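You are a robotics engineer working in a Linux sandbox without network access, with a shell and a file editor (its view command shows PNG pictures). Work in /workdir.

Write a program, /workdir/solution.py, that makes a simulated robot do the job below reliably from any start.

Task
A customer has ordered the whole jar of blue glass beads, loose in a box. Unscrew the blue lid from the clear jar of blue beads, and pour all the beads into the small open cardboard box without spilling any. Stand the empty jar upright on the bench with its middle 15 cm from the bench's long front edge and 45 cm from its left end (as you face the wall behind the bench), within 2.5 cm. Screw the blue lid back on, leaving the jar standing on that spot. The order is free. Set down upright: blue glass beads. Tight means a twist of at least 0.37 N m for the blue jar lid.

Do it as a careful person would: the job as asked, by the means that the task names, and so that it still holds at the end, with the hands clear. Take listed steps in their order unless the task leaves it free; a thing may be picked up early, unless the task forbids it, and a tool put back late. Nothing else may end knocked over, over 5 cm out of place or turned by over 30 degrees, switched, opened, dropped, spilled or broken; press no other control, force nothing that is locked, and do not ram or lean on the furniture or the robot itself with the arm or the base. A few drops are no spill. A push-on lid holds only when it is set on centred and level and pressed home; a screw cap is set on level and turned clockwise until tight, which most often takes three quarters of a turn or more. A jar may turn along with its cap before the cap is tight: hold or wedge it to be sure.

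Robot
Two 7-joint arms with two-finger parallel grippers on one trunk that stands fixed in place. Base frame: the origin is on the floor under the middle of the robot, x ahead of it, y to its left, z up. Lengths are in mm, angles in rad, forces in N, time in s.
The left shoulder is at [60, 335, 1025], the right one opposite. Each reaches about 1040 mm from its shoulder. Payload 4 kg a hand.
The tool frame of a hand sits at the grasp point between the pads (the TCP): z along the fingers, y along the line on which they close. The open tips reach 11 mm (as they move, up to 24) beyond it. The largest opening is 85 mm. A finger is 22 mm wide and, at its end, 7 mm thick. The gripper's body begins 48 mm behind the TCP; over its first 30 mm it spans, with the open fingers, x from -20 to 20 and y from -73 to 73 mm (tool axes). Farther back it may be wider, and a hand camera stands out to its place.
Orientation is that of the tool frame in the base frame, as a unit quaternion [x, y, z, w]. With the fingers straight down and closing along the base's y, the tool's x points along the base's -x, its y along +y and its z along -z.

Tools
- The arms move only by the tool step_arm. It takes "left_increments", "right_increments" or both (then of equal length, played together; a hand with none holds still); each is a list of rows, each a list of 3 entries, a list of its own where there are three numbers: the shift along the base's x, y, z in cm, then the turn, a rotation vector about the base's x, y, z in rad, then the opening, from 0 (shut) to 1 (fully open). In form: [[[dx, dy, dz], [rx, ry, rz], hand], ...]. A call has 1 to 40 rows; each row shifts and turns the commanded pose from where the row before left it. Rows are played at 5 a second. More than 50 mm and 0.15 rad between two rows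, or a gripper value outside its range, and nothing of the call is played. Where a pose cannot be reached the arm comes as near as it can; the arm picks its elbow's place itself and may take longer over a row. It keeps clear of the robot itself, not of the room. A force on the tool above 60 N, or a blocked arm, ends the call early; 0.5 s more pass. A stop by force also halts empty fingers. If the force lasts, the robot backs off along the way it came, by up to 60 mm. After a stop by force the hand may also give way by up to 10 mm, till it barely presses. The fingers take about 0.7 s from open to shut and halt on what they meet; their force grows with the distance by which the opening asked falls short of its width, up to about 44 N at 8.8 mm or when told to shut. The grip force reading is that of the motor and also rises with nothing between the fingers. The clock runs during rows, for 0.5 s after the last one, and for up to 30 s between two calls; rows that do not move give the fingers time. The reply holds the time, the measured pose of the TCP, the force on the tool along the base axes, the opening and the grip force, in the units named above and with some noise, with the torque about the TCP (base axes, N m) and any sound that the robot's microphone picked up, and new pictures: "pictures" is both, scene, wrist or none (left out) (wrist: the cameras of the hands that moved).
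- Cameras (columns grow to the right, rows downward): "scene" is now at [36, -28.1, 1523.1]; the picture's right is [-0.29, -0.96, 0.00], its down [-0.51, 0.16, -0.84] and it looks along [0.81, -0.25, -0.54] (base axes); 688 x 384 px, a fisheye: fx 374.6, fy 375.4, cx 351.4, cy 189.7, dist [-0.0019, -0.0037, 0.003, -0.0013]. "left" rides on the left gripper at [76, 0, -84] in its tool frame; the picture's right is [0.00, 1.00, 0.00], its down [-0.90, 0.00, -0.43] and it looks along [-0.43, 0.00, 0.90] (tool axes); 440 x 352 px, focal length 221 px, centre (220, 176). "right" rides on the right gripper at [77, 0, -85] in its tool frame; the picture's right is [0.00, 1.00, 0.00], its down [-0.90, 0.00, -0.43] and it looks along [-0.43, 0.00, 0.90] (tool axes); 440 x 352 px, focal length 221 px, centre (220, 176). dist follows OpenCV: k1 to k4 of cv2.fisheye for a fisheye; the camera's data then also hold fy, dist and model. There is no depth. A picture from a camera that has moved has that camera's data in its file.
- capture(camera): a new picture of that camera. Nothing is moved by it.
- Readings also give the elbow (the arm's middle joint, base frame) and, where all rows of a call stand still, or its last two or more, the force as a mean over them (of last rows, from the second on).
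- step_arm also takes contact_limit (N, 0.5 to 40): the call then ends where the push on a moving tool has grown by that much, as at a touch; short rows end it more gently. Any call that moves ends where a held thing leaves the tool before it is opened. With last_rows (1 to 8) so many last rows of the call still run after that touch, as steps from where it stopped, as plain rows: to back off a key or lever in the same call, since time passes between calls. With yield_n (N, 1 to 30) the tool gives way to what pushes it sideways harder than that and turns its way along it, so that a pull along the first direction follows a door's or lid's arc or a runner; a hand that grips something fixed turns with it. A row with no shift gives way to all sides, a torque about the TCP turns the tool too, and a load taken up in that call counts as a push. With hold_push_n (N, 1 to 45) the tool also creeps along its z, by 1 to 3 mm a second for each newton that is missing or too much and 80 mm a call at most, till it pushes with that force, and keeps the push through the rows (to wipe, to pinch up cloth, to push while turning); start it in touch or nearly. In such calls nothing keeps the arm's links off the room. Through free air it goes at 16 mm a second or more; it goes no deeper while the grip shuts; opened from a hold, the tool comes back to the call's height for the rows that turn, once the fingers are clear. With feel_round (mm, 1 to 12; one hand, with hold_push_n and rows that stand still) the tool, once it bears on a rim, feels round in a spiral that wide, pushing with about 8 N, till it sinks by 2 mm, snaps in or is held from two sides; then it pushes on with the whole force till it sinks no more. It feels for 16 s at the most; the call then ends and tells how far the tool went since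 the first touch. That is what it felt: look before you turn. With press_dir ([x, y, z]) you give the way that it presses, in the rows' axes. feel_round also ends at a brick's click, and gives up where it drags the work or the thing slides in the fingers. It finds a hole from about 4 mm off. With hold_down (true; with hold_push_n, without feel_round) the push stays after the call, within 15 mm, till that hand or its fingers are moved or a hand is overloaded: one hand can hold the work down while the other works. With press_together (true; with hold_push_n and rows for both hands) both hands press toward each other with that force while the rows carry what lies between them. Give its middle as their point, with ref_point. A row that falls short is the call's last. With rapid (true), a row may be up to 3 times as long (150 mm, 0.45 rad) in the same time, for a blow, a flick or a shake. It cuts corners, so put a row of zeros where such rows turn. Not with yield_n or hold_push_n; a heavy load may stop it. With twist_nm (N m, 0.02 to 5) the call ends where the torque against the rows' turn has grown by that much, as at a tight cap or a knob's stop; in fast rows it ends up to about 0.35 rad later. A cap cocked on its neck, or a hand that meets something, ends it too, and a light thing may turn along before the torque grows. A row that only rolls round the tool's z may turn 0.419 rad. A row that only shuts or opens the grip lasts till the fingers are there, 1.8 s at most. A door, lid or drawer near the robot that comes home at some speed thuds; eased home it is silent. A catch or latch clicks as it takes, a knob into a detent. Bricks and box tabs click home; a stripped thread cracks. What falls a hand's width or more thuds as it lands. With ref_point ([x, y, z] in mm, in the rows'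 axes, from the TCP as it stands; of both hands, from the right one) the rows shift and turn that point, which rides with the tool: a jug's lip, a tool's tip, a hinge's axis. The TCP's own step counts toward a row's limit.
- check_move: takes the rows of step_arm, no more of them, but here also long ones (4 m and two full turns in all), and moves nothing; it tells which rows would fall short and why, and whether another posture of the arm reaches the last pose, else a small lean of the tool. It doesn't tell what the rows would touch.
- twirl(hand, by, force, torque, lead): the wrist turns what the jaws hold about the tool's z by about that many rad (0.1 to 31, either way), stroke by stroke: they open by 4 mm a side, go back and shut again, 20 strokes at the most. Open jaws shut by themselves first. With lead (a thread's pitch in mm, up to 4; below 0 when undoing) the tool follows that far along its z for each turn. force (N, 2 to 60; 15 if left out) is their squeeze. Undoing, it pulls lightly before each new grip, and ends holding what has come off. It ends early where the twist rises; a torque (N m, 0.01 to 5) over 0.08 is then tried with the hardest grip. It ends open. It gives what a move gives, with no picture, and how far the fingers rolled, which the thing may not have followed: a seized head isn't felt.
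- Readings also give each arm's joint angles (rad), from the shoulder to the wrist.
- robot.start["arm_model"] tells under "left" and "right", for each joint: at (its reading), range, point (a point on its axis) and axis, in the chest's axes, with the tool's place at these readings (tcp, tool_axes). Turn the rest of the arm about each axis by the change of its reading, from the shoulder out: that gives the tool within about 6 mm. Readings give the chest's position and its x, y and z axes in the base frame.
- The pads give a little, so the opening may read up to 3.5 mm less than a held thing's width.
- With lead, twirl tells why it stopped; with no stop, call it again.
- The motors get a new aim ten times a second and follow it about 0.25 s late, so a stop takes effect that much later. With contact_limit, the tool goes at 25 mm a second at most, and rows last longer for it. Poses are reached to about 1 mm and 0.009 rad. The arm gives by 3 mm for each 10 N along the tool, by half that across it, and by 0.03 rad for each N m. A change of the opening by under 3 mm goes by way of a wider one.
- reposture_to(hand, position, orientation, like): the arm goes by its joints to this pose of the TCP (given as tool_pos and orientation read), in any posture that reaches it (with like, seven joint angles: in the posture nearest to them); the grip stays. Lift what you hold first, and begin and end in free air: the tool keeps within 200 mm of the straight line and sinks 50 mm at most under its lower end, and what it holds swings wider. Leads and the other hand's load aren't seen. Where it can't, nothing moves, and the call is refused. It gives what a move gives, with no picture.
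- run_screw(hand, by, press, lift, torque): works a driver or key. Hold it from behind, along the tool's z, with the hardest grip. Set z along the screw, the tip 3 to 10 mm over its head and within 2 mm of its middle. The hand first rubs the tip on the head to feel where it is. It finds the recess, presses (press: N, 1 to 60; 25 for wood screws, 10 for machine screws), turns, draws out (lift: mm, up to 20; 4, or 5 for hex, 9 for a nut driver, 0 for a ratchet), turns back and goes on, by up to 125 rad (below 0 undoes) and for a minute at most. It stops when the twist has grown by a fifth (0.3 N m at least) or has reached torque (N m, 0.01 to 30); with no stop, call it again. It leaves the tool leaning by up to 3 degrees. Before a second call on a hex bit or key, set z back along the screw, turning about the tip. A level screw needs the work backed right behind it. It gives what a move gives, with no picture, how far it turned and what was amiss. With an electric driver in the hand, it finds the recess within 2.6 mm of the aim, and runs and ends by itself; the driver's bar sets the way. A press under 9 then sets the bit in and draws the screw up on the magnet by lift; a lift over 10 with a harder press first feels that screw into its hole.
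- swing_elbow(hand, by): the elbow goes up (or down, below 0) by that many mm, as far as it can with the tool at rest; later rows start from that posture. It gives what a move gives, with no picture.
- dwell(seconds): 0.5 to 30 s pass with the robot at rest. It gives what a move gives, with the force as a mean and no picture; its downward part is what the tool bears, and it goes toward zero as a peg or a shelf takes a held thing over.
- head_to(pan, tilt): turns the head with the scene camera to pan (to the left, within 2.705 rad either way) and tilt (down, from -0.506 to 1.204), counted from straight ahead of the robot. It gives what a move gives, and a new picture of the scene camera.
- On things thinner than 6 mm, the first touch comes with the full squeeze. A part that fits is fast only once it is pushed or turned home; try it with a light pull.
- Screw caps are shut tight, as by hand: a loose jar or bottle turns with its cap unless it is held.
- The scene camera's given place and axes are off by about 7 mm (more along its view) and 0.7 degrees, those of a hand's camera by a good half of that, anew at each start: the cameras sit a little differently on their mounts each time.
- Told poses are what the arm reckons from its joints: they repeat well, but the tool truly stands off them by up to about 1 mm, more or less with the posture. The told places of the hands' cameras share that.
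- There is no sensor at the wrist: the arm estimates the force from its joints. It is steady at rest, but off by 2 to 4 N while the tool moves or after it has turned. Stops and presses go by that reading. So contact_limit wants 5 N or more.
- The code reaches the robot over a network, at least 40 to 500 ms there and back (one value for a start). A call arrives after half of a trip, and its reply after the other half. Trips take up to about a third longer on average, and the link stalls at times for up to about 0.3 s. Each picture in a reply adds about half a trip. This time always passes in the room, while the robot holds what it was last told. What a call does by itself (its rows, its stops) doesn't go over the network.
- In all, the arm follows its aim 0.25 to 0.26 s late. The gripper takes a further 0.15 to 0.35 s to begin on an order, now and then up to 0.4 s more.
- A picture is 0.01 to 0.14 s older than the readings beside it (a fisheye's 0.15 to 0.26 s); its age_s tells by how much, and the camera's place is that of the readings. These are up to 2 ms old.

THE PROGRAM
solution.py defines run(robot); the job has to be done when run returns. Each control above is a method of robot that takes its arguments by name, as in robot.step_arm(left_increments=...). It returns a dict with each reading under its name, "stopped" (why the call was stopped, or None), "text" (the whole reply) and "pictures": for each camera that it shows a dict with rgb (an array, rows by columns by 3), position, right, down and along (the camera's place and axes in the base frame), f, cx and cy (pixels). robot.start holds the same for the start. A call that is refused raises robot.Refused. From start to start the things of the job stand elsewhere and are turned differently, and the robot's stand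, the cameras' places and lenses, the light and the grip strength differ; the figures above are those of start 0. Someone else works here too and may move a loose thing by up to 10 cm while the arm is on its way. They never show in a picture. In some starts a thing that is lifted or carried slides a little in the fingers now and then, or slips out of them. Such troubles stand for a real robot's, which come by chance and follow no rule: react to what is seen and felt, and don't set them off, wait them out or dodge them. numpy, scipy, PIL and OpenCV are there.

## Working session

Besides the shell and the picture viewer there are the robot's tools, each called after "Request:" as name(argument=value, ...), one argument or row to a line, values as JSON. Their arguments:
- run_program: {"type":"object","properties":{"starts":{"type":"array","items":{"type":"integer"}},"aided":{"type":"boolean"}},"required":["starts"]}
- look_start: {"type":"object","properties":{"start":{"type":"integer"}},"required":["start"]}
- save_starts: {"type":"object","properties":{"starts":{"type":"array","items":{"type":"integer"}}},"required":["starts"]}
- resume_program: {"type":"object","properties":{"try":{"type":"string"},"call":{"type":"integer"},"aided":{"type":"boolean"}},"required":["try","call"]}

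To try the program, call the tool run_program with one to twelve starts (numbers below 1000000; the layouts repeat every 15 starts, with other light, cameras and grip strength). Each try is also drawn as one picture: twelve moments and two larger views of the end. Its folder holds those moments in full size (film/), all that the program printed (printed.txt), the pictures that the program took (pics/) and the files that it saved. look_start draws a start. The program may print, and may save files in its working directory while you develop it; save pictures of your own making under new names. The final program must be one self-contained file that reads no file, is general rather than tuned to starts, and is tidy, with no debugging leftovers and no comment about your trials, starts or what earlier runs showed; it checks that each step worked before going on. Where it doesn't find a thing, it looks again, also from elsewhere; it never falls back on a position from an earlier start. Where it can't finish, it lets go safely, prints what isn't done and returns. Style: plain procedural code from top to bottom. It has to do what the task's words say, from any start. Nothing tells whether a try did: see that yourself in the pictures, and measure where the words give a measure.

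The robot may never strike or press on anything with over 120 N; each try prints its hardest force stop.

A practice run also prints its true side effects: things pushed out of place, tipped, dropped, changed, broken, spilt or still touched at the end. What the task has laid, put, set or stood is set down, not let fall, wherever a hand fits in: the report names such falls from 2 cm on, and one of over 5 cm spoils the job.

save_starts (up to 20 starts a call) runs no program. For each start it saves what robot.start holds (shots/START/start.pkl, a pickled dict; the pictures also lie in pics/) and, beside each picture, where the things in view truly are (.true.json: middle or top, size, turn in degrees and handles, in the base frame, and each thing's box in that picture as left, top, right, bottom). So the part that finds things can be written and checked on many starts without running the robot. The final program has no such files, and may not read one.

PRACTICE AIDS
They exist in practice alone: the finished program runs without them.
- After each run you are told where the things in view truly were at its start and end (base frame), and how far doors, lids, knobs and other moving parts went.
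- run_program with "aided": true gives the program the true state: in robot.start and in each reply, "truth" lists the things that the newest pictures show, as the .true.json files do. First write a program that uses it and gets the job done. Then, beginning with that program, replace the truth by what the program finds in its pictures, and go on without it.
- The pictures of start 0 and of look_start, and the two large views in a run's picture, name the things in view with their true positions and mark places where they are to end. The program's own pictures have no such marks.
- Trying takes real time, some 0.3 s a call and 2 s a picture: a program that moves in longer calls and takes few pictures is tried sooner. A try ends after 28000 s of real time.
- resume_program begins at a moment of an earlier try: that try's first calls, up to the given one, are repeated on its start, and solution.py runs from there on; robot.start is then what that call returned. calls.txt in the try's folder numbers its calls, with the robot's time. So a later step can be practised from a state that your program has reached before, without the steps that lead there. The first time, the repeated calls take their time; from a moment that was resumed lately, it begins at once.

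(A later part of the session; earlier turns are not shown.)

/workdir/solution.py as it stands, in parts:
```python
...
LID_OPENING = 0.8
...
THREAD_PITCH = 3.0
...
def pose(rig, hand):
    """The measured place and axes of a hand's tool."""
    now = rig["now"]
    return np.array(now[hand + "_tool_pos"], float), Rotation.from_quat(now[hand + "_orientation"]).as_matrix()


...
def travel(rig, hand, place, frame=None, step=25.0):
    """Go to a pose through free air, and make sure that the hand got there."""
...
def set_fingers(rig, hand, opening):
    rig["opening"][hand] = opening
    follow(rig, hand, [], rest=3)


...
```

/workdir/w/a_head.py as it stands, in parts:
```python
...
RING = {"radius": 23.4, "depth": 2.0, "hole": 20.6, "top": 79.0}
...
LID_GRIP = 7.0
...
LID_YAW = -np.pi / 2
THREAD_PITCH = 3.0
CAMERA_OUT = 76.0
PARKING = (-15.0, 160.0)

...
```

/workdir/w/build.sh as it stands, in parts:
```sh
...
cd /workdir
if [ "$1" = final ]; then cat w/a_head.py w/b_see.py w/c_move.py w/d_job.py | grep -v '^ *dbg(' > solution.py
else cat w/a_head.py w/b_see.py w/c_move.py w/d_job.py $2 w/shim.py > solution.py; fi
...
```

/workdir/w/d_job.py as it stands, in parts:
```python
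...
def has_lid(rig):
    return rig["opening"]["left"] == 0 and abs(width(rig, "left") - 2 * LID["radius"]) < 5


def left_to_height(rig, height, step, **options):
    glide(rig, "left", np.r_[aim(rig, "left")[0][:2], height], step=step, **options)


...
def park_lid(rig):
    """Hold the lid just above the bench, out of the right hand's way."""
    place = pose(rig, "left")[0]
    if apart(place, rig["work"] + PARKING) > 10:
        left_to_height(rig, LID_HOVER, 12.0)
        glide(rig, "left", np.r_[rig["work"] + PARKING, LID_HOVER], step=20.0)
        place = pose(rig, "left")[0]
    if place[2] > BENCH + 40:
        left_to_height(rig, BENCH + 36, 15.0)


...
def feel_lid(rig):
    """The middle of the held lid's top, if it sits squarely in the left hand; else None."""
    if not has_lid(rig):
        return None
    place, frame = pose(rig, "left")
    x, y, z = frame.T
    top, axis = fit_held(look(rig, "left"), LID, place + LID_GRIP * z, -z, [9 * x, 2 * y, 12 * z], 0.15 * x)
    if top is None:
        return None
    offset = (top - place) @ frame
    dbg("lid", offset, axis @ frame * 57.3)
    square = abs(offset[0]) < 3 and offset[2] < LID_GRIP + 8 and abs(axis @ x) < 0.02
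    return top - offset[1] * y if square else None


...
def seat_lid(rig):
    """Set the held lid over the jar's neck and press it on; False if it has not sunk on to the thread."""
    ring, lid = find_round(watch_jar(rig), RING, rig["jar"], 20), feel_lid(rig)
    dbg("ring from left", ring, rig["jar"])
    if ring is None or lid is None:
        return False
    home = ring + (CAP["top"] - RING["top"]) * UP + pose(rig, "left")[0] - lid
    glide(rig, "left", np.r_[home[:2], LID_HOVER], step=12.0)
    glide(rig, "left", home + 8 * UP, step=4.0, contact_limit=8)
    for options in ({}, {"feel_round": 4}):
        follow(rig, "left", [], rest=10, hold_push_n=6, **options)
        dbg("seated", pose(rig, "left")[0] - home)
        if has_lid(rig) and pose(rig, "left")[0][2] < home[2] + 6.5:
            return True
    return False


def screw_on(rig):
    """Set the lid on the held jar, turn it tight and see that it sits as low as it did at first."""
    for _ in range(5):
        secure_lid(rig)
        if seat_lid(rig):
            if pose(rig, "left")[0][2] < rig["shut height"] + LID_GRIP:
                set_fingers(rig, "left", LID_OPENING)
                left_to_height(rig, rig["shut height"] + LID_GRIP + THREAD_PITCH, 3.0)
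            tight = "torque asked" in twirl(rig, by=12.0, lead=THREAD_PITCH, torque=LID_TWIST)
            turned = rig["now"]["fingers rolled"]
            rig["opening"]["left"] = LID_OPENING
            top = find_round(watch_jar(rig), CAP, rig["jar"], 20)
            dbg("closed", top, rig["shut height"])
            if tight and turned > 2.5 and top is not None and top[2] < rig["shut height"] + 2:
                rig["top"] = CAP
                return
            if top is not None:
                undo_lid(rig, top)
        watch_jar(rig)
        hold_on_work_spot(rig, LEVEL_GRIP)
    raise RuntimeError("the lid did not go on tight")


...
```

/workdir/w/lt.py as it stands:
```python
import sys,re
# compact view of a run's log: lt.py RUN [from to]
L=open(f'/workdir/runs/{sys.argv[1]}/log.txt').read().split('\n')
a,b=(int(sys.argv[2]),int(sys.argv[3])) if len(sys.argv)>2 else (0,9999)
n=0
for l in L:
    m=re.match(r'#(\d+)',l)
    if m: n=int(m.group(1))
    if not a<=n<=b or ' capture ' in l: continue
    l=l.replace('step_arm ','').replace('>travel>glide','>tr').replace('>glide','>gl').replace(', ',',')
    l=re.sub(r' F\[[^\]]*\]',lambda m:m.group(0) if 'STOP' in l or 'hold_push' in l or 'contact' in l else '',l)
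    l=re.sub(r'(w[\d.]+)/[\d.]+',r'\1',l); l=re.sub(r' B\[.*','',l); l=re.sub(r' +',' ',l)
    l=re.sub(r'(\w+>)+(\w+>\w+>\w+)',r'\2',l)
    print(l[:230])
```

```bash
cd /workdir; python3 w/lt.py 016_start77 82 186 | grep -v "^ fit"
```

```text
 jar [691.95 292.73] [691.02 291.67]
#83 172.3 hold_on_work_spot>grip_jar>set_fingers | r [689.7,291.0,803.7] w53.6 J[691,292,806]/-59/0 L[679,451,774]/116/0
 trim right [0.28 0.56 4.48]
#85 174.1 pour>carry>gl | r [689.9,291.1,817.7] w53.6 J[691,292,821]/-59/0 L[679,451,774]/116/0
 held [-42.57 -0.03 10.89] [ 56.36 0.02 -10.31]
#87 177.2 pour>carry>gl | r [673.2,180.4,842.9] w54.5 J[675,183,824]/-64/13 L[679,451,774]/116/0
 held [-60.57 -0.04 24.98] [ 52.88 0.02 -22.07]
 held [-61.34 -0.04 25.49] [ 52.88 0.02 -22.07]
#90 180.0 pour>set_down>gl contact_limit=10 | r [684.0,189.4,827.4] F[0.6,0.5,1.1] w54.5 J[682,189,808]/-65/4 L[679,451,774]/116/0
 held [-61.42 -0.04 25.46] [ 52.88 0.02 -22.07]
#92 182.6 set_down>release>set_fingers | r [683.3,189.3,825.7] w85.2 J[681,189,806]/-64/0 L[679,451,774]/116/0
#93 184.4 empty_jar>withdraw>tr | r [638.0,150.6,843.5] w85.2 J[681,189,806]/-64/0 L[679,451,774]/116/0
#94 186.6 reposture_to empty_jar>withdraw>swing_to | r [608.9,126.9,896.3] w85.2 J[681,189,806]/-64/0 L[679,451,774]/116/0
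#95 188.8 reposture_to empty_jar>sight_box>swing_to | r [549.0,-191.9,969.9] w85.2 J[681,189,806]/-64/0 L[679,451,774]/116/0
 box 0.6691289 [ 677.04 -154.11]
#97 191.3 reposture_to bring_jar>grip_jar>swing_to | r [609.4,126.2,895.6] w85.2 J[681,189,806]/-64/0 L[679,451,774]/116/0
 jar [682.07 189.67] [683.81 189.45]
#99 193.4 bring_jar>grip_jar>tr | r [636.6,151.2,838.3] w85.2 J[681,189,806]/-64/0 L[679,451,774]/116/0
 jar [682. 189.96] [682.07 189.67]
#101 195.3 bring_jar>grip_jar>tr | r [660.2,171.3,821.7] w85.2 J[681,189,806]/-64/0 L[679,451,774]/116/0
 jar [681.59 189.84] [682. 189.96]
#103 197.1 bring_jar>grip_jar>tr | r [679.3,188.1,806.2] w85.2 J[681,189,806]/-64/0 L[679,451,774]/116/0
 jar [681.35 189.97] [681.59 189.84]
#105 199.4 bring_jar>grip_jar>set_fingers | r [679.4,188.0,806.7] w54.0 J[681,189,806]/-64/0 L[679,451,774]/116/0
 trim right [0.63 0.84 3.73]
#107 201.2 bring_jar>carry>gl | r [679.1,188.0,820.3] w54.0 J[681,190,820]/-64/0 L[679,451,774]/116/0
 held [-38.79 0.24 25.7 ] [ 49.69 -0.18 -28.54]
#109 204.0 bring_jar>carry>gl | r [692.1,288.4,820.5] w54.0 J[694,290,820]/-60/0 L[679,451,774]/116/0
 held [-38.85 0.24 25.46] [ 49.69 -0.18 -28.54]
#111 206.0 bring_jar>set_down>gl contact_limit=10 | r [692.1,288.7,806.7] F[-0.7,-0.7,0.7] w54.0 J[694,290,807]/-60/0 L[679,451,774]/116/0
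 held [-38.98 0.24 25.31] [ 49.69 -0.18 -28.54]
#113 208.3 set_down>release>set_fingers | r [692.3,288.5,805.7] w85.2 J[694,290,806]/-60/0 L[679,451,774]/116/0
 jar [694.33 290.15] [694.07 290.18]
#115 210.3 hold_on_work_spot>grip_jar>tr | r [693.2,289.4,803.9] w85.2 J[694,290,806]/-60/0 L[679,451,774]/116/0
 jar [694.4 290.21] [694.33 290.15]
#117 213.0 hold_on_work_spot>grip_jar>set_fingers | r [693.2,289.3,803.9] w53.6 J[694,290,807]/-60/0 L[679,451,774]/116/0
 trim right [0.06 0.61 3.84]
#119 214.8 pour>carry>gl | r [693.7,289.3,817.8] w53.6 J[694,290,820]/-60/0 L[679,451,774]/116/0
 held [-42.98 -0.1 8.92] [ 56.38 0.07 -10.24]
#121 217.9 pour>carry>gl | r [676.1,180.6,842.8] w53.6 J[677,181,845]/-64/0 L[679,451,774]/116/0
 held [-43.08 -0.1 9.24] [ 56.38 0.07 -10.24]
#123 220.9 pour>carry>gl | r [660.0,71.7,843.1] w53.6 J[660,72,846]/-70/0 L[679,451,774]/116/0
 held [-42.79 -0.1 8.94] [ 56.38 0.07 -10.24]
#125 223.9 pour>carry>gl | r [643.9,-37.4,842.7] w53.6 J[644,-37,845]/-78/0 L[679,451,774]/116/0
 held [-42.85 -0.1 9.29] [ 56.38 0.07 -10.24]
#127 227.6 empty_jar>pour>gl | r [623.0,-55.0,874.8] w53.6 J[624,-57,876]/-139/50 L[679,451,774]/116/0
 box 0.4990408 [ 674.87 -153.93]
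 held [-43.24 -0.1 9.15] [ 56.38 0.07 -10.24]
#130 231.8 empty_jar>pour>roll_to | r [665.8,-87.5,840.0] w53.6 J[667,-90,840]/-160/81 L[679,451,774]/116/0
 held [-43.53 -0.1 8.85] [ 56.38 0.07 -10.24]
#132 240.9 empty_jar>pour | r [687.1,-112.9,846.8] w53.6 J[687,-115,845]/138/127 L[679,451,774]/116/0
#133 247.2 empty_jar>pour | r [690.2,-137.7,871.5] w53.6 J[690,-138,869]/123/151 L[679,451,774]/116/0
#134 253.2 empty_jar>pour>roll_to | r [646.8,-96.0,846.5] w53.6 J[648,-97,848]/-112/45 L[679,451,774]/116/0
 held [-42.72 -0.1 8.82] [ 56.38 0.07 -10.24]
 held [-42.87 -0.1 9.02] [ 56.38 0.07 -10.24]
#137 257.0 empty_jar>pour>gl | r [642.8,-37.0,845.5] w53.6 J[639,-39,845]/-78/1 L[679,451,774]/116/0
 held [-46.74 -0.1 3.33] [ 56.38 0.07 -10.24]
#139 258.6 pour>carry>gl | r [641.9,-36.4,845.5] w53.6 J[638,-39,845]/-78/1 L[679,451,774]/116/0
 held [-46.72 -0.1 3.21] [ 56.38 0.07 -10.24]
#141 261.4 pour>carry>gl | r [659.8,73.9,845.7] w53.6 J[656,71,845]/-71/1 L[679,451,774]/116/0
 held [-46.52 -0.1 2.98] [ 56.38 0.07 -10.24]
#143 264.3 pour>carry>gl | r [678.2,184.6,845.2] w53.6 J[675,182,845]/-65/1 L[679,451,774]/116/0
 held [-46.23 -0.1 3.42] [ 56.38 0.07 -10.24]
#145 267.1 pour>carry>gl | r [696.5,294.1,819.5] w53.6 J[693,291,819]/-60/1 L[679,451,774]/116/0
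 held [-46.01 -0.1 3.18] [ 56.38 0.07 -10.24]
#147 269.3 pour>set_down>gl contact_limit=10 | r [696.1,295.1,807.3] F[0.5,1.5,2.0] w53.6 J[693,292,807]/-60/1 L[679,451,774]/116/0
 held [-46.76 -0.1 3.15] [ 56.38 0.07 -10.24]
#149 271.6 set_down>release>set_fingers | r [695.7,294.6,805.3] w85.2 J[694,292,806]/-60/0 L[679,451,774]/116/0
#150 272.9 hold_on_work_spot>grip_jar>tr | r [691.3,292.0,816.6] w85.2 J[694,292,806]/-60/0 L[679,451,774]/116/0
 jar [694.24 292.86] [692.32 291.3 ]
#152 274.3 hold_on_work_spot>grip_jar>tr | r [693.5,293.8,816.4] w85.2 J[694,292,806]/-60/0 L[679,451,774]/116/0
#153 276.2 hold_on_work_spot>grip_jar>set_fingers | r [693.4,293.9,816.6] w53.6 J[693,293,807]/-60/0 L[679,451,774]/116/0
 trim right [0. 0.69 3.84]
 lid [-0.34 0.09 15.62] [ -0. 0. -57.3]
#156 278.6 lay_lid_down>left_to_height>gl contact_limit=6 | l [679.2,450.3,789.8] F[-1.3,0.1,1.0] w46.4 STOP stopped in row 5 (left hand): the force on the tool changed by as much as was asked; the commanded pose now lies on the r
#157 280.2 secure_lid>lay_lid_down>set_fingers | l [679.2,450.3,789.8] w68.4 J[693,293,807]/-60/0 L[679,451,767]/116/0
#158 281.4 empty_jar>secure_lid>set_fingers | l [679.2,450.3,789.8] w68.4 J[693,293,807]/-60/0 L[679,451,767]/116/0
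#159 283.9 search_lid>left_to_height>gl | l [679.8,450.2,904.8] w68.4 J[693,293,807]/-60/0 L[679,451,767]/116/0
#160 284.9 secure_lid>search_lid>turn_wrist | l [679.7,450.2,904.4] w68.4 J[693,293,807]/-60/0 L[679,451,767]/116/0
#161 285.9 secure_lid>search_lid>tr | l [679.7,450.2,904.4] w68.4 J[693,293,807]/-60/0 L[679,451,767]/116/0
#163 293.5 empty_jar>secure_lid>turn_wrist | l [679.8,450.3,904.6] w68.4 J[693,293,807]/-60/0 L[679,451,767]/116/0
#164 294.5 empty_jar>secure_lid>tr | l [680.1,451.3,904.8] w68.4 J[693,293,807]/-60/0 L[679,451,767]/116/0
#166 296.6 empty_jar>secure_lid>tr | l [679.5,450.6,809.5] w68.4 J[693,293,807]/-60/0 L[679,451,767]/116/0
#168 299.0 empty_jar>secure_lid>gl contact_limit=10 | l [679.4,450.5,783.9] F[-0.1,-0.3,1.4] w68.4 J[693,293,807]/-60/0 L[679,451,767]/116/0
#169 300.8 empty_jar>secure_lid>set_fingers | l [679.5,450.5,784.3] w46.8 J[693,293,807]/-60/0 L[680,451,768]/117/0
#170 302.3 secure_lid>left_to_height>gl | l [679.6,450.5,795.9] w46.8 J[693,293,807]/-60/0 L[680,451,779]/117/0
 lid [-0.46 -0.13 11.07] [ 0. 0. -57.3]
#172 305.1 watch_jar>left_to_height>gl | l [679.6,450.6,890.5] w46.8 J[693,293,807]/-60/0 L[680,451,874]/117/0
#173 307.1 empty_jar>watch_jar>gl | l [693.3,370.3,890.1] w46.8 J[693,293,807]/-60/0 L[693,371,873]/117/0
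#174 314.3 empty_jar>watch_jar>turn_wrist | l [693.9,370.4,890.8] w46.0 J[693,293,807]/-60/0 L[694,370,890]/-64/1
 beads 0
 lid [ 0.47 0.3 -4.66] [ 0. 0. -57.3]
#177 316.1 seat_lid>watch_jar>gl | l [693.8,370.2,890.6] w46.0 J[693,293,807]/-60/0 L[694,370,890]/-64/1
 lid [ 0.26 0.22 -5.07] [ -0. 0. -57.3]
 ring from left [692.48 294.15 837.42] [693.42 293.92]
#180 319.1 screw_on>seat_lid>gl | l [692.5,294.5,890.7] w46.0 J[693,293,807]/-60/0 L[693,294,890]/-64/1
#181 321.8 screw_on>seat_lid>gl contact_limit=8 | l [692.9,294.7,857.6] F[-0.2,0.0,0.6] w46.0 J[693,293,807]/-60/0 L[693,294,857]/-64/1
#182 324.4 screw_on>seat_lid hold_push_n=6 | l [692.9,293.9,853.0] F[-2.3,1.0,5.4] w46.0 J[693,293,806]/-60/0 L[693,294,852]/-64/0
 seated [ 0.41 -0.49 3.25]
#183 326.6 screw_on>set_fingers | l [692.7,294.0,853.1] w68.0 J[693,293,807]/-60/0 L[693,294,852]/-64/0
#184 328.5 screw_on>left_to_height>gl | l [692.6,294.4,862.3] w68.0 J[693,293,807]/-60/0 L[693,293,852]/-64/0
#185 369.9 twirl screw_on>twirl force=30 by=12.0 lead=3.0 torque=0.7 | l [691.8,292.5,860.4] F[-0.7,2.4,0.3] w68.4 STOP the twist at the wrist rose to the torque asked for ; fingers rolled: 4.817 ; strokes: 5 J[691,292,807]/-70/0 
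#186 371.3 watch_jar>left_to_height>gl | l [692.2,292.6,890.8] w68.4 J[691,292,807]/-70/0 L[691,292,849]/15/0
```

```bash
cd /workdir; python3 - <<'E'
import re
p='w/d_job.py'; s=open(p).read()
s=s.replace('''    square = abs(offset[0]) < 3 and offset[2] < LID_GRIP + 8 and abs(axis @ x) < 0.02
''','''    square = abs(offset[0]) < 3 and -17 < offset[2] - LID_GRIP < 8 and abs(axis @ x) < 0.02
''')
s=s.replace('''    """Set the held lid over the jar's neck and press it on; False if it has not sunk on to the thread."""
''','''    """Set the held lid over the jar's neck and press it on; False if it has not sunk over the neck.

    With a lid that sits high in the fingers, their tips meet the jar's shoulder before the lid meets the thread.
    """
''')
s=s.replace('''        if has_lid(rig) and pose(rig, "left")[0][2] < home[2] + 6.5:
''','''        if has_lid(rig) and pose(rig, "left")[0][2] < max(home[2] + 6.5, ring[2] + TIPS_ON_SHOULDER):
''')
open(p,'w').write(s)
p='w/a_head.py'; s=open(p).read()
s=s.replace('''THREAD_PITCH = 3.0
''','''THREAD_PITCH = 3.0
TIPS_ON_SHOULDER = 18.0
''')
open(p,'w').write(s)
E
cat w/build.sh; cat w/x_inject.py; w/build.sh dev; python3 -m py_compile solution.py
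```

```text
#!/bin/bash
# dev: with logging; final: without
cd /workdir
if [ "$1" = final ]; then cat w/a_head.py w/b_see.py w/c_move.py w/d_job.py | grep -v '^ *dbg(' > solution.py
else cat w/a_head.py w/b_see.py w/c_move.py w/d_job.py $2 w/shim.py > solution.py; fi
python3 -c "import ast;ast.parse(open('solution.py').read())"; python3 -m pyflakes solution.py 2>/dev/null | grep -v dbg; wc -l solution.py


# ---------------------------------------------------------------- fault injection (development only)
PLAN = {719: 'A C', 826: 'D F', 734: 'E B', 697: 'G H', 767: 'I J', 881: 'K L'}
_todo = set()
def _once(k):
    if k in _todo:
        _todo.discard(k); dbg('INJECT', k); print('INJECT', k); return True
_survey = survey
def survey(rig):
    x = [t for t in rig['robot'].start['truth'] if t['name'] == 'blue bead jar'][0]['centre'][0]
    _todo.update(PLAN.get(int(x), '').split())
    _survey(rig)
    if _once('A'): rig['jar'] = rig['jar'] + [60, 75]
_sight_box = sight_box
def sight_box(rig):
    r = _sight_box(rig)
    if _once('C'): rig['box'] = rig['box'] + [30, 85]
    if _once('L'): rig['box'] = rig['box'] + [15, -20]
    if _once('D'):
        rig['robot'].step_arm(left_increments=[[[0, 0, 0], [0, 0, 0], 0.8]] * 4 + [[[0, 0, 3], [0, 0, 0], 0.8]] * 2 + [[[0, 0, 0], [0, 0, 0], 0.0]] * 5)
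    return r
_pour_pose = pour_pose
def pour_pose(rig, roll):
    return _pour_pose(rig, min(roll, np.radians(108)) if 'F' in _todo else roll)
_beads = beads_seen
def beads_seen(p, ring):
    _once('F'); return _beads(p, ring)
def _lose(rig):
    h = rig['held']['hand']; z = [0, 0, 0]
    rig['now'] = rig['robot'].step_arm(**{h + '_increments': [[z, z, 0.75]] * 4 + [[[0, 0, 2], z, 0.75]] * 4 + [[z, z, 0.0]] * 6})
_feel = feel_jar
_count = {'right': 0, 'left': 0}
def feel_jar(rig):
    h = rig['held']['hand']; _count[h] += 1
    if h == 'right' and _count[h] == 3 and _once('E'): _lose(rig)
    if h == 'right' and _count[h] == 14 and _once('J'): _lose(rig)
    if h == 'left' and _count[h] == 2 and _once('I'): _lose(rig)
    return _feel(rig)
_there = jar_is_there
def jar_is_there(rig, hand, tol):
    r = _there(rig, hand, tol)
    if tol == 25 and hand == 'left' and _once('B'): rig['jar'] = rig['jar'] + [-30, -80]
    if tol == 25 and hand == 'right' and _once('K'): rig['jar'] = rig['jar'] + [-55, 20]
    return r
_fetch = fetch_jar
def fetch_jar(rig):
    _fetch(rig)
    if _once('G'):
        rig['work'] = rig['work'] + [20, 45]
_seat = seat_lid
def seat_lid(rig):
    if _once('H'):
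        z = [0, 0, 0]
        watch_jar(rig)
        rig['now'] = rig['robot'].step_arm(left_increments=[[z, z, 0.8]] * 4 + [[z, z, 0.0]] * 6)
    return _seat(rig)
1022 solution.py
```

Request:
run_program(
  starts=[79],
  aided=true,
)

```text
start 79: the program ran to its end; ended at 349 s after 161 calls; force stops 0; side effects: none; picture: runs/017_start79/film.png
truly, at the start (base frame, mm): blue bead jar middle [810.0, 190.0, 806.0], turned -150.0 degrees; gift box middle [780.0, 34.0, 775.0], turned -93.0 degrees; bench front strip top [830.0, -350.0, 760.0], turned -90.0 degrees
truly, at the end (base frame, mm): blue bead jar middle [850.0, 148.0, 806.0], turned -166.0 degrees; gift box middle [780.0, 34.0, 775.0], turned -93.0 degrees; bench front strip top [830.0, -350.0, 760.0], turned -90.0 degrees; blue jar lid middle [850.0, 148.0, 849.0], turned 115.0 degrees
truly, parts that move: spinner bowl turns from 0 (shut) to 360 (open) degrees: -0 at the start, -0 to -0 on the way, -0 at the end; cleaner start button slides from 0 (shut) to 2 (open) mm: -0 at the start, -0 to -0 on the way, -0 at the end; findings box lid turns from 0 (shut) to 150 (open) degrees: 150 at the start, 150 to 150 on the way, 150 at the end; cleaner lid turns from 0 (shut) to 105 (open) degrees: -0 at the start, -0 to -0 on the way, -0 at the end
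Done: the jar is poured out into the box, closed and on its spot.
```

```bash
cd /workdir; python3 w/summ.py 017; python3 w/lt.py 017_start79 112 130 | grep -v "^ fit"
```

```text
start79 #17Gl cal #50Gr #57tw-7.5 box #80Gr #111Gr b0 seat2.83 #124tw4.57 #146Gl
 trim right [-2.28 2.17 -0.75]
 lid [-0.44 0.3 9.19] [ -0. 0. -57.3]
#114 232.1 watch_jar>left_to_height>gl | l [739.0,449.9,890.5] w46.7 J[754,290,807]/-152/0 L[739,451,876]/39/0
#115 234.2 empty_jar>watch_jar>gl | l [754.8,366.7,890.8] w46.7 J[754,290,806]/-152/0 L[755,367,875]/39/0
 beads 0
 lid [-1.01 0.5 9.58] [ -0. 0. -57.3]
#118 236.1 seat_lid>watch_jar>gl | l [754.7,366.7,890.9] w46.7 J[754,290,806]/-152/0 L[755,367,876]/39/0
 lid [-1.08 0.48 9.87] [ -0. 0. -57.3]
 ring from left [754.25 290.69 837.01] [755.39 290.74]
#121 239.5 screw_on>seat_lid>gl | l [753.3,289.4,890.9] w46.7 J[754,290,806]/-152/0 L[753,290,876]/39/0
#122 241.4 screw_on>seat_lid>gl contact_limit=8 | l [753.3,289.3,875.5] F[1.3,1.2,4.0] w46.7 J[755,290,807]/-152/0 L[753,290,860]/39/0
#123 244.1 screw_on>seat_lid hold_push_n=6 | l [754.1,289.3,867.1] F[2.9,-0.4,6.5] w46.7 J[754,290,806]/-152/0 L[754,290,852]/39/0
 seated [-0.18 -0.3 2.83]
#124 284.2 twirl screw_on>twirl force=30 by=12.0 lead=3.0 torque=0.7 | l [755.0,288.9,865.5] F[2.6,-0.2,2.8] w68.4 STOP the twist at the wrist rose to the torque asked for ; fingers rolled: 4.573 ; strokes: 4 J[754,289,807]/-154/0
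#125 285.7 watch_jar>left_to_height>gl | l [754.8,288.7,889.9] w68.4 J[754,289,807]/-154/0 L[754,289,849]/127/0
#126 287.8 screw_on>watch_jar>gl | l [755.6,367.0,889.8] w68.4 J[754,290,807]/-154/0 L[754,290,849]/127/0
#127 291.4 screw_on>watch_jar>turn_wrist | l [755.8,366.9,890.3] w68.4 J[754,290,807]/-154/0 L[754,290,849]/127/0
 closed [753.38 290. 855.74] 855.67
#129 293.6 stand_on_spot>release>set_fingers | r [754.8,290.2,815.8] w85.3 J[754,289,806]/-154/0 L[754,289,849]/127/0
#130 295.4 stand_on_spot>withdraw>tr | r [711.6,251.0,843.6] w85.3 J[754,289,806]/-154/0 L[754,289,849]/127/0
```

View /workdir/runs/017_start79/film.png

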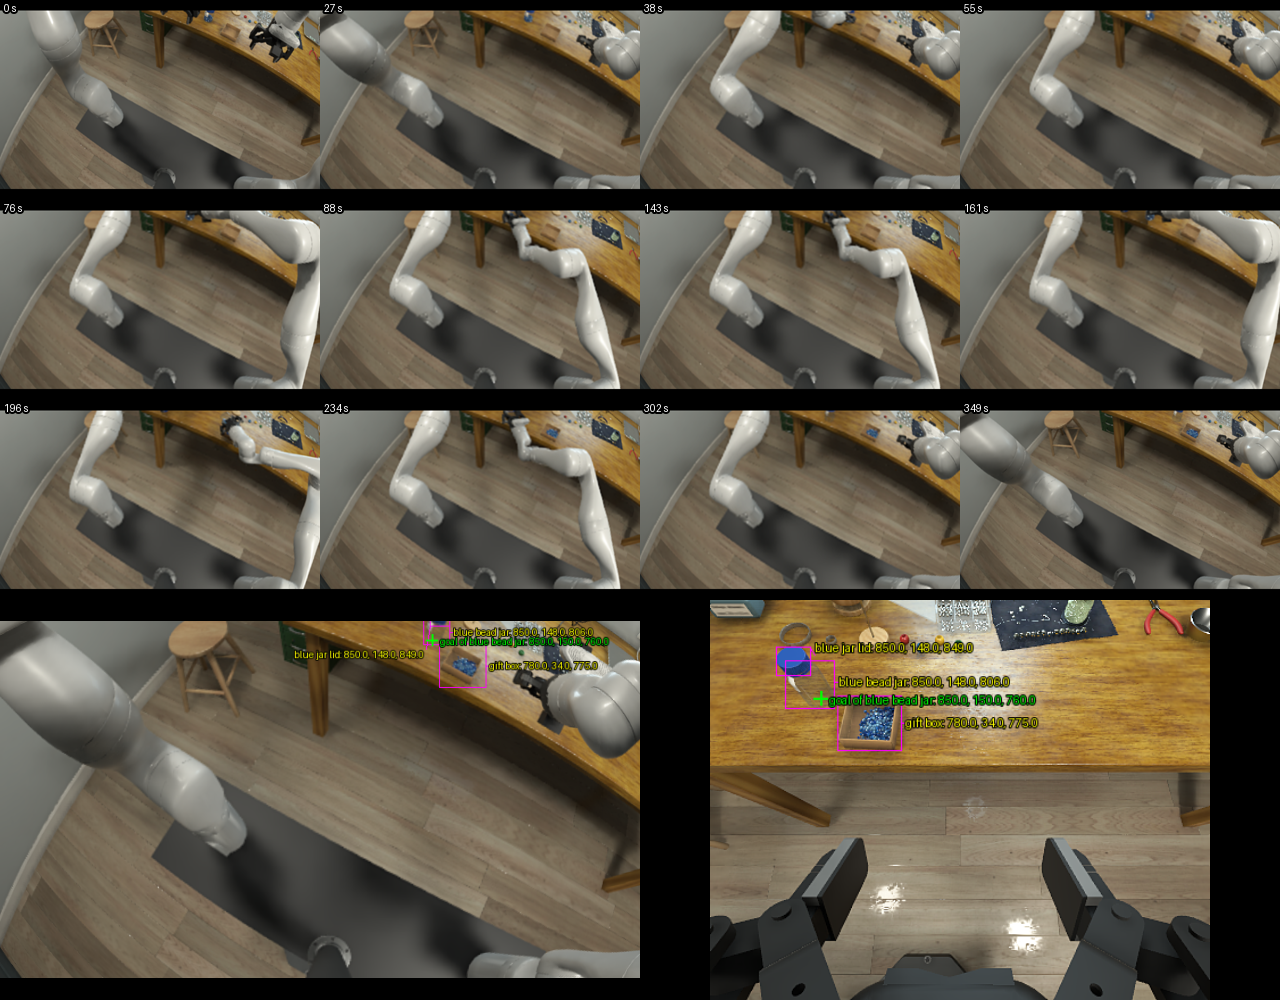

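```bash
cd /workdir; grep -E "bench|trim left" runs/016_start79/log.txt; sed -n 110,120p runs/016_start79/calls.txt | cut -c1-150; cat w/shim.py
```

```text
   bench [679.9 595.5] 0.0
   trim left [ 3.87 -1.07 -8.14]
   trim left [ 6.6  -0.56 -1.36]
110 229.7 s capture
111 232.0 s step_arm
112 232.2 s capture
113 232.6 s capture
114 235.5 s step_arm
115 237.6 s step_arm
116 237.8 s capture
117 238.2 s capture
118 239.8 s step_arm
119 240.0 s capture
120 240.5 s capture


# ---------------------------------------------------------------- development logging
import pickle as _pk
_inner = run
class _Log:
    def __init__(s, robot):
        s.r = robot; s.start = robot.start; s.Refused = robot.Refused; s.n = 0; np.set_printoptions(suppress=True); s.log = []; s.f = open('log.txt', 'a'); globals()['dbg'] = lambda *a: (s.f.write('   ' + ' '.join(str(np.round(x, 2)) if isinstance(x, (np.ndarray, float)) else str(x) for x in a) + '\n'), s.f.flush())
        s.rec('start', {}, robot.start)
    def rec(s, name, kw, r):
        import traceback
        where = '>'.join(f.name for f in traceback.extract_stack() if f.filename == __file__ and f.name not in ('rec', 'call', 'run', '__init__', 'follow'))
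        tr = {}
        for x in r.get('truth', []) or []:
            if x['name'] in ('blue bead jar', 'blue jar lid', 'gift box', 'bench front strip'): tr[x['name']] = x
        hands = [h for h in ('left', 'right') if h + '_increments' in kw or kw.get('hand') == h]
        line = f"#{s.n} {r.get('t')} {name} {where} " + ' '.join(f'{k}={v}' for k, v in kw.items() if 'increments' not in k and k not in ('pictures', 'orientation', 'like', 'position', 'hand'))
        for h in hands:
            if h + '_tool_pos' in r: line += f" | {h[0]} {r[h+'_tool_pos']} F{r[h+'_ft_force']} w{r[h+'_grip_width']}/{r[h+'_grip_force']}"
        if r.get('stopped'): line += ' STOP ' + r['stopped']
        for l in r.get('text', '').split('\n'):
            if not l.startswith(('t:', 'chest', 'head', 'left', 'right', 'stopped', 'pictures')) and l.strip() and name != 'capture': line += ' ; ' + l[:200]
        for k, n in (('blue bead jar', 'J'), ('blue jar lid', 'L'), ('gift box', 'B')):
            if k in tr: line += f" {n}{[int(v) for v in tr[k]['centre']]}/{int(tr[k]['yaw'])}/{tr[k]['tilt']}"
        s.f.write(line + '\n'); s.f.flush()
        s.log.append(dict(n=s.n, name=name, where=where, truth=tr, pics=r.get('pictures') or {}, r={k: v for k, v in r.items() if k not in ('pictures', 'truth', 'arm_model')}))
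        s.n += 1
    def __getattr__(s, name):
        def call(**kw):
            r = getattr(s.r, name)(**kw); s.rec(name, kw, r); return r
        return call
def run(robot):
    L = _Log(robot)
    try: _inner(L)
    finally:
        for e in L.log:
            e['pics'] = {c: {**p, 'rgb': cv2.imencode('.png', np.ascontiguousarray(p['rgb']))[1]} for c, p in e['pics'].items()}
        _pk.dump(L.log, open('log.pkl', 'wb'))
```

```bash
cd /workdir; cat > w/x_resume.py <<'E'


def run(robot):
    rig = {"robot": robot, "now": robot.start, "opening": {"left": 0.0, "right": 0.0},
           "trim": {"left": np.array([6.6, -0.56, -1.36]), "right": np.array([-2.39, 1.99, -0.64])}, "top": RING, "pours": 1,
           "held": {"hand": "right", "foot": np.array([-56.4, 0, 0.5]), "axis": np.array([1.0, 0, 0])},
           "jar": np.array([752.8, 292.67]), "work": np.array([754.0, 290.0]), "box": np.array([779.2, 33.0]),
           "bench": (np.array([679.9, 595.5]), 0.0), "shut height": 855.85}
    rig["aim"] = {hand: pose(rig, hand) for hand in ("left", "right")}
    screw_on(rig)
    print('closed')
E
w/build.sh dev w/x_resume.py
```

```text
1033 solution.py
```

Request:
resume_program(
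  try="016_start79",
  call=115,
  aided=true,
)

```text
start 79: the program ran to its end; ended at 300 s after 14 calls; force stops 0; side effects: jar blue is still touched; picture: runs/018_start79/film.png
truly, at the start (base frame, mm): blue bead jar middle [810.0, 190.0, 806.0], turned -150.0 degrees; gift box middle [780.0, 34.0, 775.0], turned -93.0 degrees; bench front strip top [830.0, -350.0, 760.0], turned -90.0 degrees
truly, at the end (base frame, mm): blue bead jar middle [751.0, 291.0, 807.0], turned -153.0 degrees; gift box middle [780.0, 34.0, 775.0], turned -93.0 degrees; bench front strip top [830.0, -350.0, 760.0], turned -90.0 degrees; blue jar lid middle [751.0, 291.0, 849.0], turned 125.0 degrees; grimy narrow bangle middle [1015.0, 230.0, 765.0], turned -90.0 degrees; measuring jug middle [1025.0, 480.0, 818.0], turned -110.0 degrees; cleaner start button middle [1085.0, 340.0, 809.0], slid to -0.0 (shut 0.0, open 2.0); bead stacking peg middle [1000.0, 55.0, 817.0], turned -90.0 degrees; spinner bowl middle [1120.0, 120.0, 802.0], turned to -0.0 degrees (shut 0.0, open 360.0); bead spinner middle [1120.0, 120.0, 768.0], turned -90.0 degrees; ultrasonic cleaner middle [1162.0, 370.0, 821.0], turned -90.0 degrees; cleaner lid middle [1179.0, 370.0, 886.0], turned to -0.0 degrees (shut 0.0, open 105.0)
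truly, parts that move: spinner bowl turns from 0 (shut) to 360 (open) degrees: -0 at the start, -0 to -0 on the way, -0 at the end; findings box lid turns from 0 (shut) to 150 (open) degrees: 150 at the start, 150 to 150 on the way, 150 at the end; cleaner lid turns from 0 (shut) to 105 (open) degrees: -0 at the start, -0 to -0 on the way, -0 at the end; cleaner start button slides from 0 (shut) to 2 (open) mm: -0 at the start, -0 to -0 on the way, -0 at the end
closed
```

```bash
cd /workdir; python3 w/lt.py 018_start79 0 130 | grep -v "^ fit"
```

```text
#0 237.6 start J[752,292,807]/-149/0 L[753,369,894]/40/0
 lid [-0.62 0.49 -8.86] [ -0. -0. -57.3]
#2 239.3 seat_lid>watch_jar>gl | l [753.1,368.9,890.3] w46.4 J[752,292,807]/-149/0 L[753,369,893]/40/0
 lid [-0.17 0.41 -8.43] [ -0. -0. -57.3]
 ring from left [751.72 291.98 837.47] [752.8 292.67]
#5 242.6 screw_on>seat_lid>gl | l [751.1,291.1,890.4] w46.4 J[752,292,807]/-149/0 L[751,292,893]/40/0
#6 245.3 screw_on>seat_lid>gl contact_limit=8 | l [751.5,291.5,854.7] F[2.4,-0.6,1.4] w46.4 J[752,292,807]/-149/0 L[751,292,858]/40/0
#7 247.9 screw_on>seat_lid hold_push_n=6 | l [751.9,291.2,853.7] F[-1.0,1.4,6.1] w46.4 J[752,292,806]/-149/0 L[752,292,857]/40/0
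 seated [ 0.19 -0.6 7.26]
#8 250.1 screw_on>set_fingers | l [751.8,291.2,853.7] w67.9 J[752,292,807]/-149/0 L[752,292,852]/40/0
#9 251.8 screw_on>left_to_height>gl | l [750.8,292.0,860.9] w67.9 J[752,292,807]/-149/0 L[752,292,852]/40/0
#10 292.5 twirl screw_on>twirl force=30 by=12.0 lead=3.0 torque=0.7 | l [752.9,290.6,858.6] F[-0.4,0.4,1.7] w68.4 STOP the twist at the wrist rose to the torque asked for ; fingers rolled: 4.573 ; strokes: 4 J[751,291,807]/-153/0 
#11 294.0 watch_jar>left_to_height>gl | l [752.3,290.2,890.6] w68.4 J[751,291,807]/-153/0 L[751,291,849]/125/0
#12 296.1 screw_on>watch_jar>gl | l [752.5,369.2,890.5] w68.4 J[751,291,807]/-153/0 L[751,291,849]/125/0
#13 299.8 screw_on>watch_jar>turn_wrist | l [752.8,368.8,890.4] w68.4 J[751,291,807]/-153/0 L[751,291,849]/125/0
 closed [750.95 291.27 855.86] 855.85
```

```bash
cd /workdir; python3 - <<'E'
p='w/d_job.py'; s=open(p).read()
old='''            if pose(rig, "left")[0][2] < rig["shut height"] + LID_GRIP:
                set_fingers(rig, "left", LID_OPENING)
                left_to_height(rig, rig["shut height"] + LID_GRIP + THREAD_PITCH, 3.0)
'''
new='''            place = pose(rig, "left")[0]
            if place[2] < rig["shut height"] + LID_GRIP:
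                set_fingers(rig, "left", LID_OPENING)
                travel(rig, "left", np.r_[place[:2], rig["shut height"] + LID_GRIP + THREAD_PITCH], step=3.0)
'''
assert old in s
open(p,'w').write(s.replace(old,new))
E
w/build.sh final; awk 'length>120' solution.py; grep -n "dbg\|truth\|open(" solution.py; python3 -m pyflakes solution.py; python3 - <<'E'
import ast,re
s=open('/workdir/solution.py').read()
t=ast.parse(s)
names=[n.name for n in t.body if isinstance(n,ast.FunctionDef)]
for n in t.body:
    if isinstance(n,ast.Assign):
        for x in ast.walk(n.targets[0]):
            if isinstance(x,ast.Name): names.append(x.id)
print([n for n in names if len(re.findall(r'\b'+n+r'\b',s))<2])
E
```

```text
972 solution.py
[]
python3.13: No module named pyflakes
```

Request:
run_program(
  starts=[100,101,102,103,104,105,106,107,108,109],
)

```text
start 100: the program ran to its end; ended at 374 s after 164 calls; force stops 0; side effects: none; picture: runs/019_start100/film.png
truly, at the start (base frame, mm): blue bead jar middle [835.0, 53.0, 806.0], turned -49.0 degrees; gift box middle [789.0, -70.0, 775.0], turned 38.0 degrees; bench front strip top [830.0, -350.0, 760.0], turned -90.0 degrees
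truly, at the end (base frame, mm): blue bead jar middle [849.0, 147.0, 806.0], turned -47.0 degrees; gift box middle [789.0, -70.0, 775.0], turned 38.0 degrees; bench front strip top [830.0, -350.0, 760.0], turned -90.0 degrees; blue jar lid middle [849.0, 147.0, 849.0], turned -136.0 degrees
truly, parts that move: findings box lid turns from 0 (shut) to 150 (open) degrees: 150 at the start, 150 to 150 on the way, 150 at the end; spinner bowl turns from 0 (shut) to 360 (open) degrees: -0 at the start, -0 to -0 on the way, -0 at the end; cleaner start button slides from 0 (shut) to 2 (open) mm: -0 at the start, -0 to -0 on the way, -0 at the end; cleaner lid turns from 0 (shut) to 105 (open) degrees: -0 at the start, -0 to -0 on the way, -0 at the end
Done: the jar is poured out into the box, closed and on its spot.

start 101: the program ran to its end; ended at 330 s after 165 calls; force stops 0; side effects: none; picture: runs/019_start101/film.png
truly, at the start (base frame, mm): blue bead jar middle [767.0, 124.0, 806.0], turned -150.0 degrees; gift box middle [702.0, -136.0, 775.0], turned 110.0 degrees; bench front strip top [730.0, -300.0, 760.0], turned -90.0 degrees
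truly, at the end (base frame, mm): blue bead jar middle [748.0, 197.0, 806.0], turned -156.0 degrees; gift box middle [702.0, -136.0, 775.0], turned 110.0 degrees; bench front strip top [730.0, -300.0, 760.0], turned -90.0 degrees; blue jar lid middle [748.0, 197.0, 849.0], turned 115.0 degrees
truly, parts that move: spinner bowl turns from 0 (shut) to 360 (open) degrees: -0 at the start, -0 to -0 on the way, -0 at the end; findings box lid turns from 0 (shut) to 150 (open) degrees: 150 at the start, 150 to 150 on the way, 150 at the end; cleaner start button slides from 0 (shut) to 2 (open) mm: -0 at the start, -0 to -0 on the way, -0 at the end; cleaner lid turns from 0 (shut) to 105 (open) degrees: -0 at the start, -0 to -0 on the way, -0 at the end
Done: the jar is poured out into the box, closed and on its spot.

start 102: the program ran to its end; ended at 367 s after 169 calls; force stops 0; side effects: none; picture: runs/019_start102/film.png
truly, at the start (base frame, mm): blue bead jar middle [881.0, 130.0, 806.0], turned -120.0 degrees; gift box middle [771.0, -219.0, 775.0], turned 131.0 degrees; bench front strip top [830.0, -400.0, 760.0], turned -90.0 degrees
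truly, at the end (base frame, mm): blue bead jar middle [849.0, 100.0, 806.0], turned -135.0 degrees; gift box middle [771.0, -219.0, 775.0], turned 131.0 degrees; bench front strip top [830.0, -400.0, 760.0], turned -90.0 degrees
truly, parts that move: spinner bowl turns from 0 (shut) to 360 (open) degrees: -0 at the start, -0 to -0 on the way, -0 at the end; findings box lid turns from 0 (shut) to 150 (open) degrees: 150 at the start, 150 to 150 on the way, 150 at the end; cleaner start button slides from 0 (shut) to 2 (open) mm: -0 at the start, -0 to -0 on the way, -0 at the end; cleaner lid turns from 0 (shut) to 105 (open) degrees: -0 at the start, -0 to -0 on the way, -0 at the end
Done: the jar is poured out into the box, closed and on its spot.

start 103: the program ran to its end; ended at 366 s after 175 calls; force stops 0; side effects: none; picture: runs/019_start103/film.png
truly, at the start (base frame, mm): blue bead jar middle [703.0, 37.0, 806.0], turned 99.0 degrees; gift box middle [711.0, -395.0, 775.0], turned 139.0 degrees; bench front strip top [780.0, -350.0, 760.0], turned -90.0 degrees; blue jar lid middle [703.0, 37.0, 849.0], turned 99.0 degrees
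truly, at the end (base frame, mm): blue bead jar middle [799.0, 143.0, 806.0], turned 103.0 degrees; gift box middle [711.0, -395.0, 775.0], turned 139.0 degrees; bench front strip top [780.0, -350.0, 760.0], turned -90.0 degrees; blue jar lid middle [799.0, 143.0, 849.0], turned 15.0 degrees
truly, parts that move: findings box lid turns from 0 (shut) to 150 (open) degrees: 150 at the start, 150 to 150 on the way, 150 at the end; spinner bowl turns from 0 (shut) to 360 (open) degrees: -0 at the start, -0 to -0 on the way, -0 at the end; cleaner start button slides from 0 (shut) to 2 (open) mm: -0 at the start, -0 to -0 on the way, -0 at the end; cleaner lid turns from 0 (shut) to 105 (open) degrees: -0 at the start, -0 to -0 on the way, -0 at the end
Done: the jar is poured out into the box, closed and on its spot.

start 104: the program ran to its end; ended at 349 s after 170 calls; force stops 0; side effects: none; picture: runs/019_start104/film.png
truly, at the start (base frame, mm): blue bead jar middle [871.0, 45.0, 806.0], turned 40.0 degrees; gift box middle [789.0, -122.0, 775.0], turned 10.0 degrees; bench front strip top [830.0, -350.0, 760.0], turned -90.0 degrees
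truly, at the end (base frame, mm): blue bead jar middle [847.0, 141.0, 806.0], turned 42.0 degrees; gift box middle [789.0, -122.0, 775.0], turned 10.0 degrees; bench front strip top [830.0, -350.0, 760.0], turned -90.0 degrees; blue jar lid middle [847.0, 141.0, 849.0], turned -45.0 degrees
truly, parts that move: findings box lid turns from 0 (shut) to 150 (open) degrees: 150 at the start, 150 to 150 on the way, 150 at the end; spinner bowl turns from 0 (shut) to 360 (open) degrees: -0 at the start, -0 to -0 on the way, -0 at the end; cleaner lid turns from 0 (shut) to 105 (open) degrees: -0 at the start, -0 to -0 on the way, -0 at the end; cleaner start button slides from 0 (shut) to 2 (open) mm: -0 at the start, -0 to -0 on the way, -0 at the end
Done: the jar is poured out into the box, closed and on its spot.

start 105: the program ran to its end; ended at 332 s after 164 calls; force stops 0; side effects: none; picture: runs/019_start105/film.png
truly, at the start (base frame, mm): blue bead jar middle [899.0, 114.0, 806.0], turned 11.0 degrees; gift box middle [802.0, -73.0, 775.0], turned 0.0 degrees; bench front strip top [830.0, -350.0, 760.0], turned -90.0 degrees
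truly, at the end (base frame, mm): blue bead jar middle [855.0, 147.0, 806.0], turned 15.0 degrees; gift box middle [802.0, -73.0, 775.0], turned 0.0 degrees; bench front strip top [830.0, -350.0, 760.0], turned -90.0 degrees; blue jar lid middle [855.0, 147.0, 849.0], turned -82.0 degrees
truly, parts that move: spinner bowl turns from 0 (shut) to 360 (open) degrees: -0 at the start, -0 to -0 on the way, -0 at the end; findings box lid turns from 0 (shut) to 150 (open) degrees: 150 at the start, 150 to 150 on the way, 150 at the end; cleaner start button slides from 0 (shut) to 2 (open) mm: -0 at the start, -0 to -0 on the way, -0 at the end; cleaner lid turns from 0 (shut) to 105 (open) degrees: -0 at the start, -0 to -0 on the way, -0 at the end
Done: the jar is poured out into the box, closed and on its spot.

start 106: the program ran to its end; ended at 327 s after 167 calls; force stops 0; side effects: none; picture: runs/019_start106/film.png
truly, at the start (base frame, mm): blue bead jar middle [710.0, 76.0, 806.0], turned 7.0 degrees; gift box middle [793.0, -90.0, 775.0], turned -122.0 degrees; bench front strip top [780.0, -350.0, 760.0], turned -90.0 degrees; blue jar lid middle [710.0, 76.0, 849.0], turned 7.0 degrees
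truly, at the end (base frame, mm): blue bead jar middle [800.0, 147.0, 806.0], turned 16.0 degrees; gift box middle [793.0, -90.0, 775.0], turned -122.0 degrees; bench front strip top [780.0, -350.0, 760.0], turned -90.0 degrees; blue jar lid middle [800.0, 147.0, 849.0], turned -75.0 degrees
truly, parts that move: spinner bowl turns from 0 (shut) to 360 (open) degrees: -0 at the start, -0 to -0 on the way, -0 at the end; findings box lid turns from 0 (shut) to 150 (open) degrees: 150 at the start, 150 to 150 on the way, 150 at the end; cleaner start button slides from 0 (shut) to 2 (open) mm: -0 at the start, -0 to -0 on the way, -0 at the end; cleaner lid turns from 0 (shut) to 105 (open) degrees: -0 at the start, -0 to -0 on the way, -0 at the end
Done: the jar is poured out into the box, closed and on its spot.

start 107: the program ran to its end; ended at 378 s after 168 calls; force stops 0; side effects: none; picture: runs/019_start107/film.png
truly, at the start (base frame, mm): blue bead jar middle [796.0, 72.0, 806.0], turned -74.0 degrees; gift box middle [674.0, -153.0, 775.0], turned 108.0 degrees; bench front strip top [730.0, -400.0, 760.0], turned -90.0 degrees
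truly, at the end (base frame, mm): blue bead jar middle [753.0, 99.0, 806.0], turned -78.0 degrees; gift box middle [674.0, -153.0, 775.0], turned 108.0 degrees; bench front strip top [730.0, -400.0, 760.0], turned -90.0 degrees; blue jar lid middle [753.0, 99.0, 849.0], turned -166.0 degrees
truly, parts that move: spinner bowl turns from 0 (shut) to 360 (open) degrees: -0 at the start, -0 to -0 on the way, -0 at the end; cleaner start button slides from 0 (shut) to 2 (open) mm: -0 at the start, -0 to -0 on the way, -0 at the end; findings box lid turns from 0 (shut) to 150 (open) degrees: 150 at the start, 150 to 150 on the way, 150 at the end; cleaner lid turns from 0 (shut) to 105 (open) degrees: -0 at the start, -0 to -0 on the way, -0 at the end
Done: the jar is poured out into the box, closed and on its spot.

start 108: the program ran to its end; ended at 367 s after 173 calls; force stops 0; side effects: none; picture: runs/019_start108/film.png
truly, at the start (base frame, mm): blue bead jar middle [767.0, 12.0, 806.0], turned -12.0 degrees; gift box middle [787.0, -217.0, 775.0], turned -121.0 degrees; bench front strip top [730.0, -400.0, 760.0], turned -90.0 degrees; blue jar lid middle [767.0, 12.0, 849.0], turned -12.0 degrees
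truly, at the end (base frame, mm): blue bead jar middle [755.0, 100.0, 806.0], turned -5.0 degrees; gift box middle [787.0, -217.0, 775.0], turned -121.0 degrees; bench front strip top [730.0, -400.0, 760.0], turned -90.0 degrees; blue jar lid middle [755.0, 100.0, 849.0], turned -93.0 degrees
truly, parts that move: spinner bowl turns from 0 (shut) to 360 (open) degrees: -0 at the start, -0 to -0 on the way, -0 at the end; findings box lid turns from 0 (shut) to 150 (open) degrees: 150 at the start, 150 to 150 on the way, 150 at the end; cleaner start button slides from 0 (shut) to 2 (open) mm: -0 at the start, -0 to -0 on the way, -0 at the end; cleaner lid turns from 0 (shut) to 105 (open) degrees: -0 at the start, -0 to -0 on the way, -0 at the end
Done: the jar is poured out into the box, closed and on its spot.

start 109: the program ran to its end; ended at 344 s after 164 calls; force stops 0; side effects: none; picture: runs/019_start109/film.png
truly, at the start (base frame, mm): blue bead jar middle [810.0, 190.0, 806.0], turned -150.0 degrees; gift box middle [780.0, 34.0, 775.0], turned -93.0 degrees; bench front strip top [830.0, -350.0, 760.0], turned -90.0 degrees
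truly, at the end (base frame, mm): blue bead jar middle [851.0, 146.0, 806.0], turned -160.0 degrees; gift box middle [780.0, 34.0, 775.0], turned -93.0 degrees; bench front strip top [830.0, -350.0, 760.0], turned -90.0 degrees; blue jar lid middle [851.0, 146.0, 849.0], turned 111.0 degrees
truly, parts that move: spinner bowl turns from 0 (shut) to 360 (open) degrees: -0 at the start, -0 to -0 on the way, -0 at the end; findings box lid turns from 0 (shut) to 150 (open) degrees: 150 at the start, 150 to 150 on the way, 150 at the end; cleaner start button slides from 0 (shut) to 2 (open) mm: -0 at the start, -0 to -0 on the way, -0 at the end; cleaner lid turns from 0 (shut) to 105 (open) degrees: -0 at the start, -0 to -0 on the way, -0 at the end
Done: the jar is poured out into the box, closed and on its spot.
```

```bash
cd /workdir; cmp solution.py runs/019_start100/solution.py && echo same; ls runs/019_start102 runs/019_start102/film; ls runs/019_start102/pics | tail -12; cat runs/019_start102/printed.txt
```

```text
same
runs/019_start102:
calls.txt
film
film.png
pics
printed.txt
solution.py

runs/019_start102/film:
00_0s.png
01_28s.png
02_41s.png
03_60s.png
04_81s.png
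05_100s.png
06_150s.png
07_179s.png
08_217s.png
09_254s.png
10_322s.png
11_367s.png
185_left.json
185_left.png
187_left.json
187_left.png
189_left.json
189_left.png
191_left.json
191_left.png
194_left.json
194_left.png
197_left.json
197_left.png
Done: the jar is poured out into the box, closed and on its spot.
```

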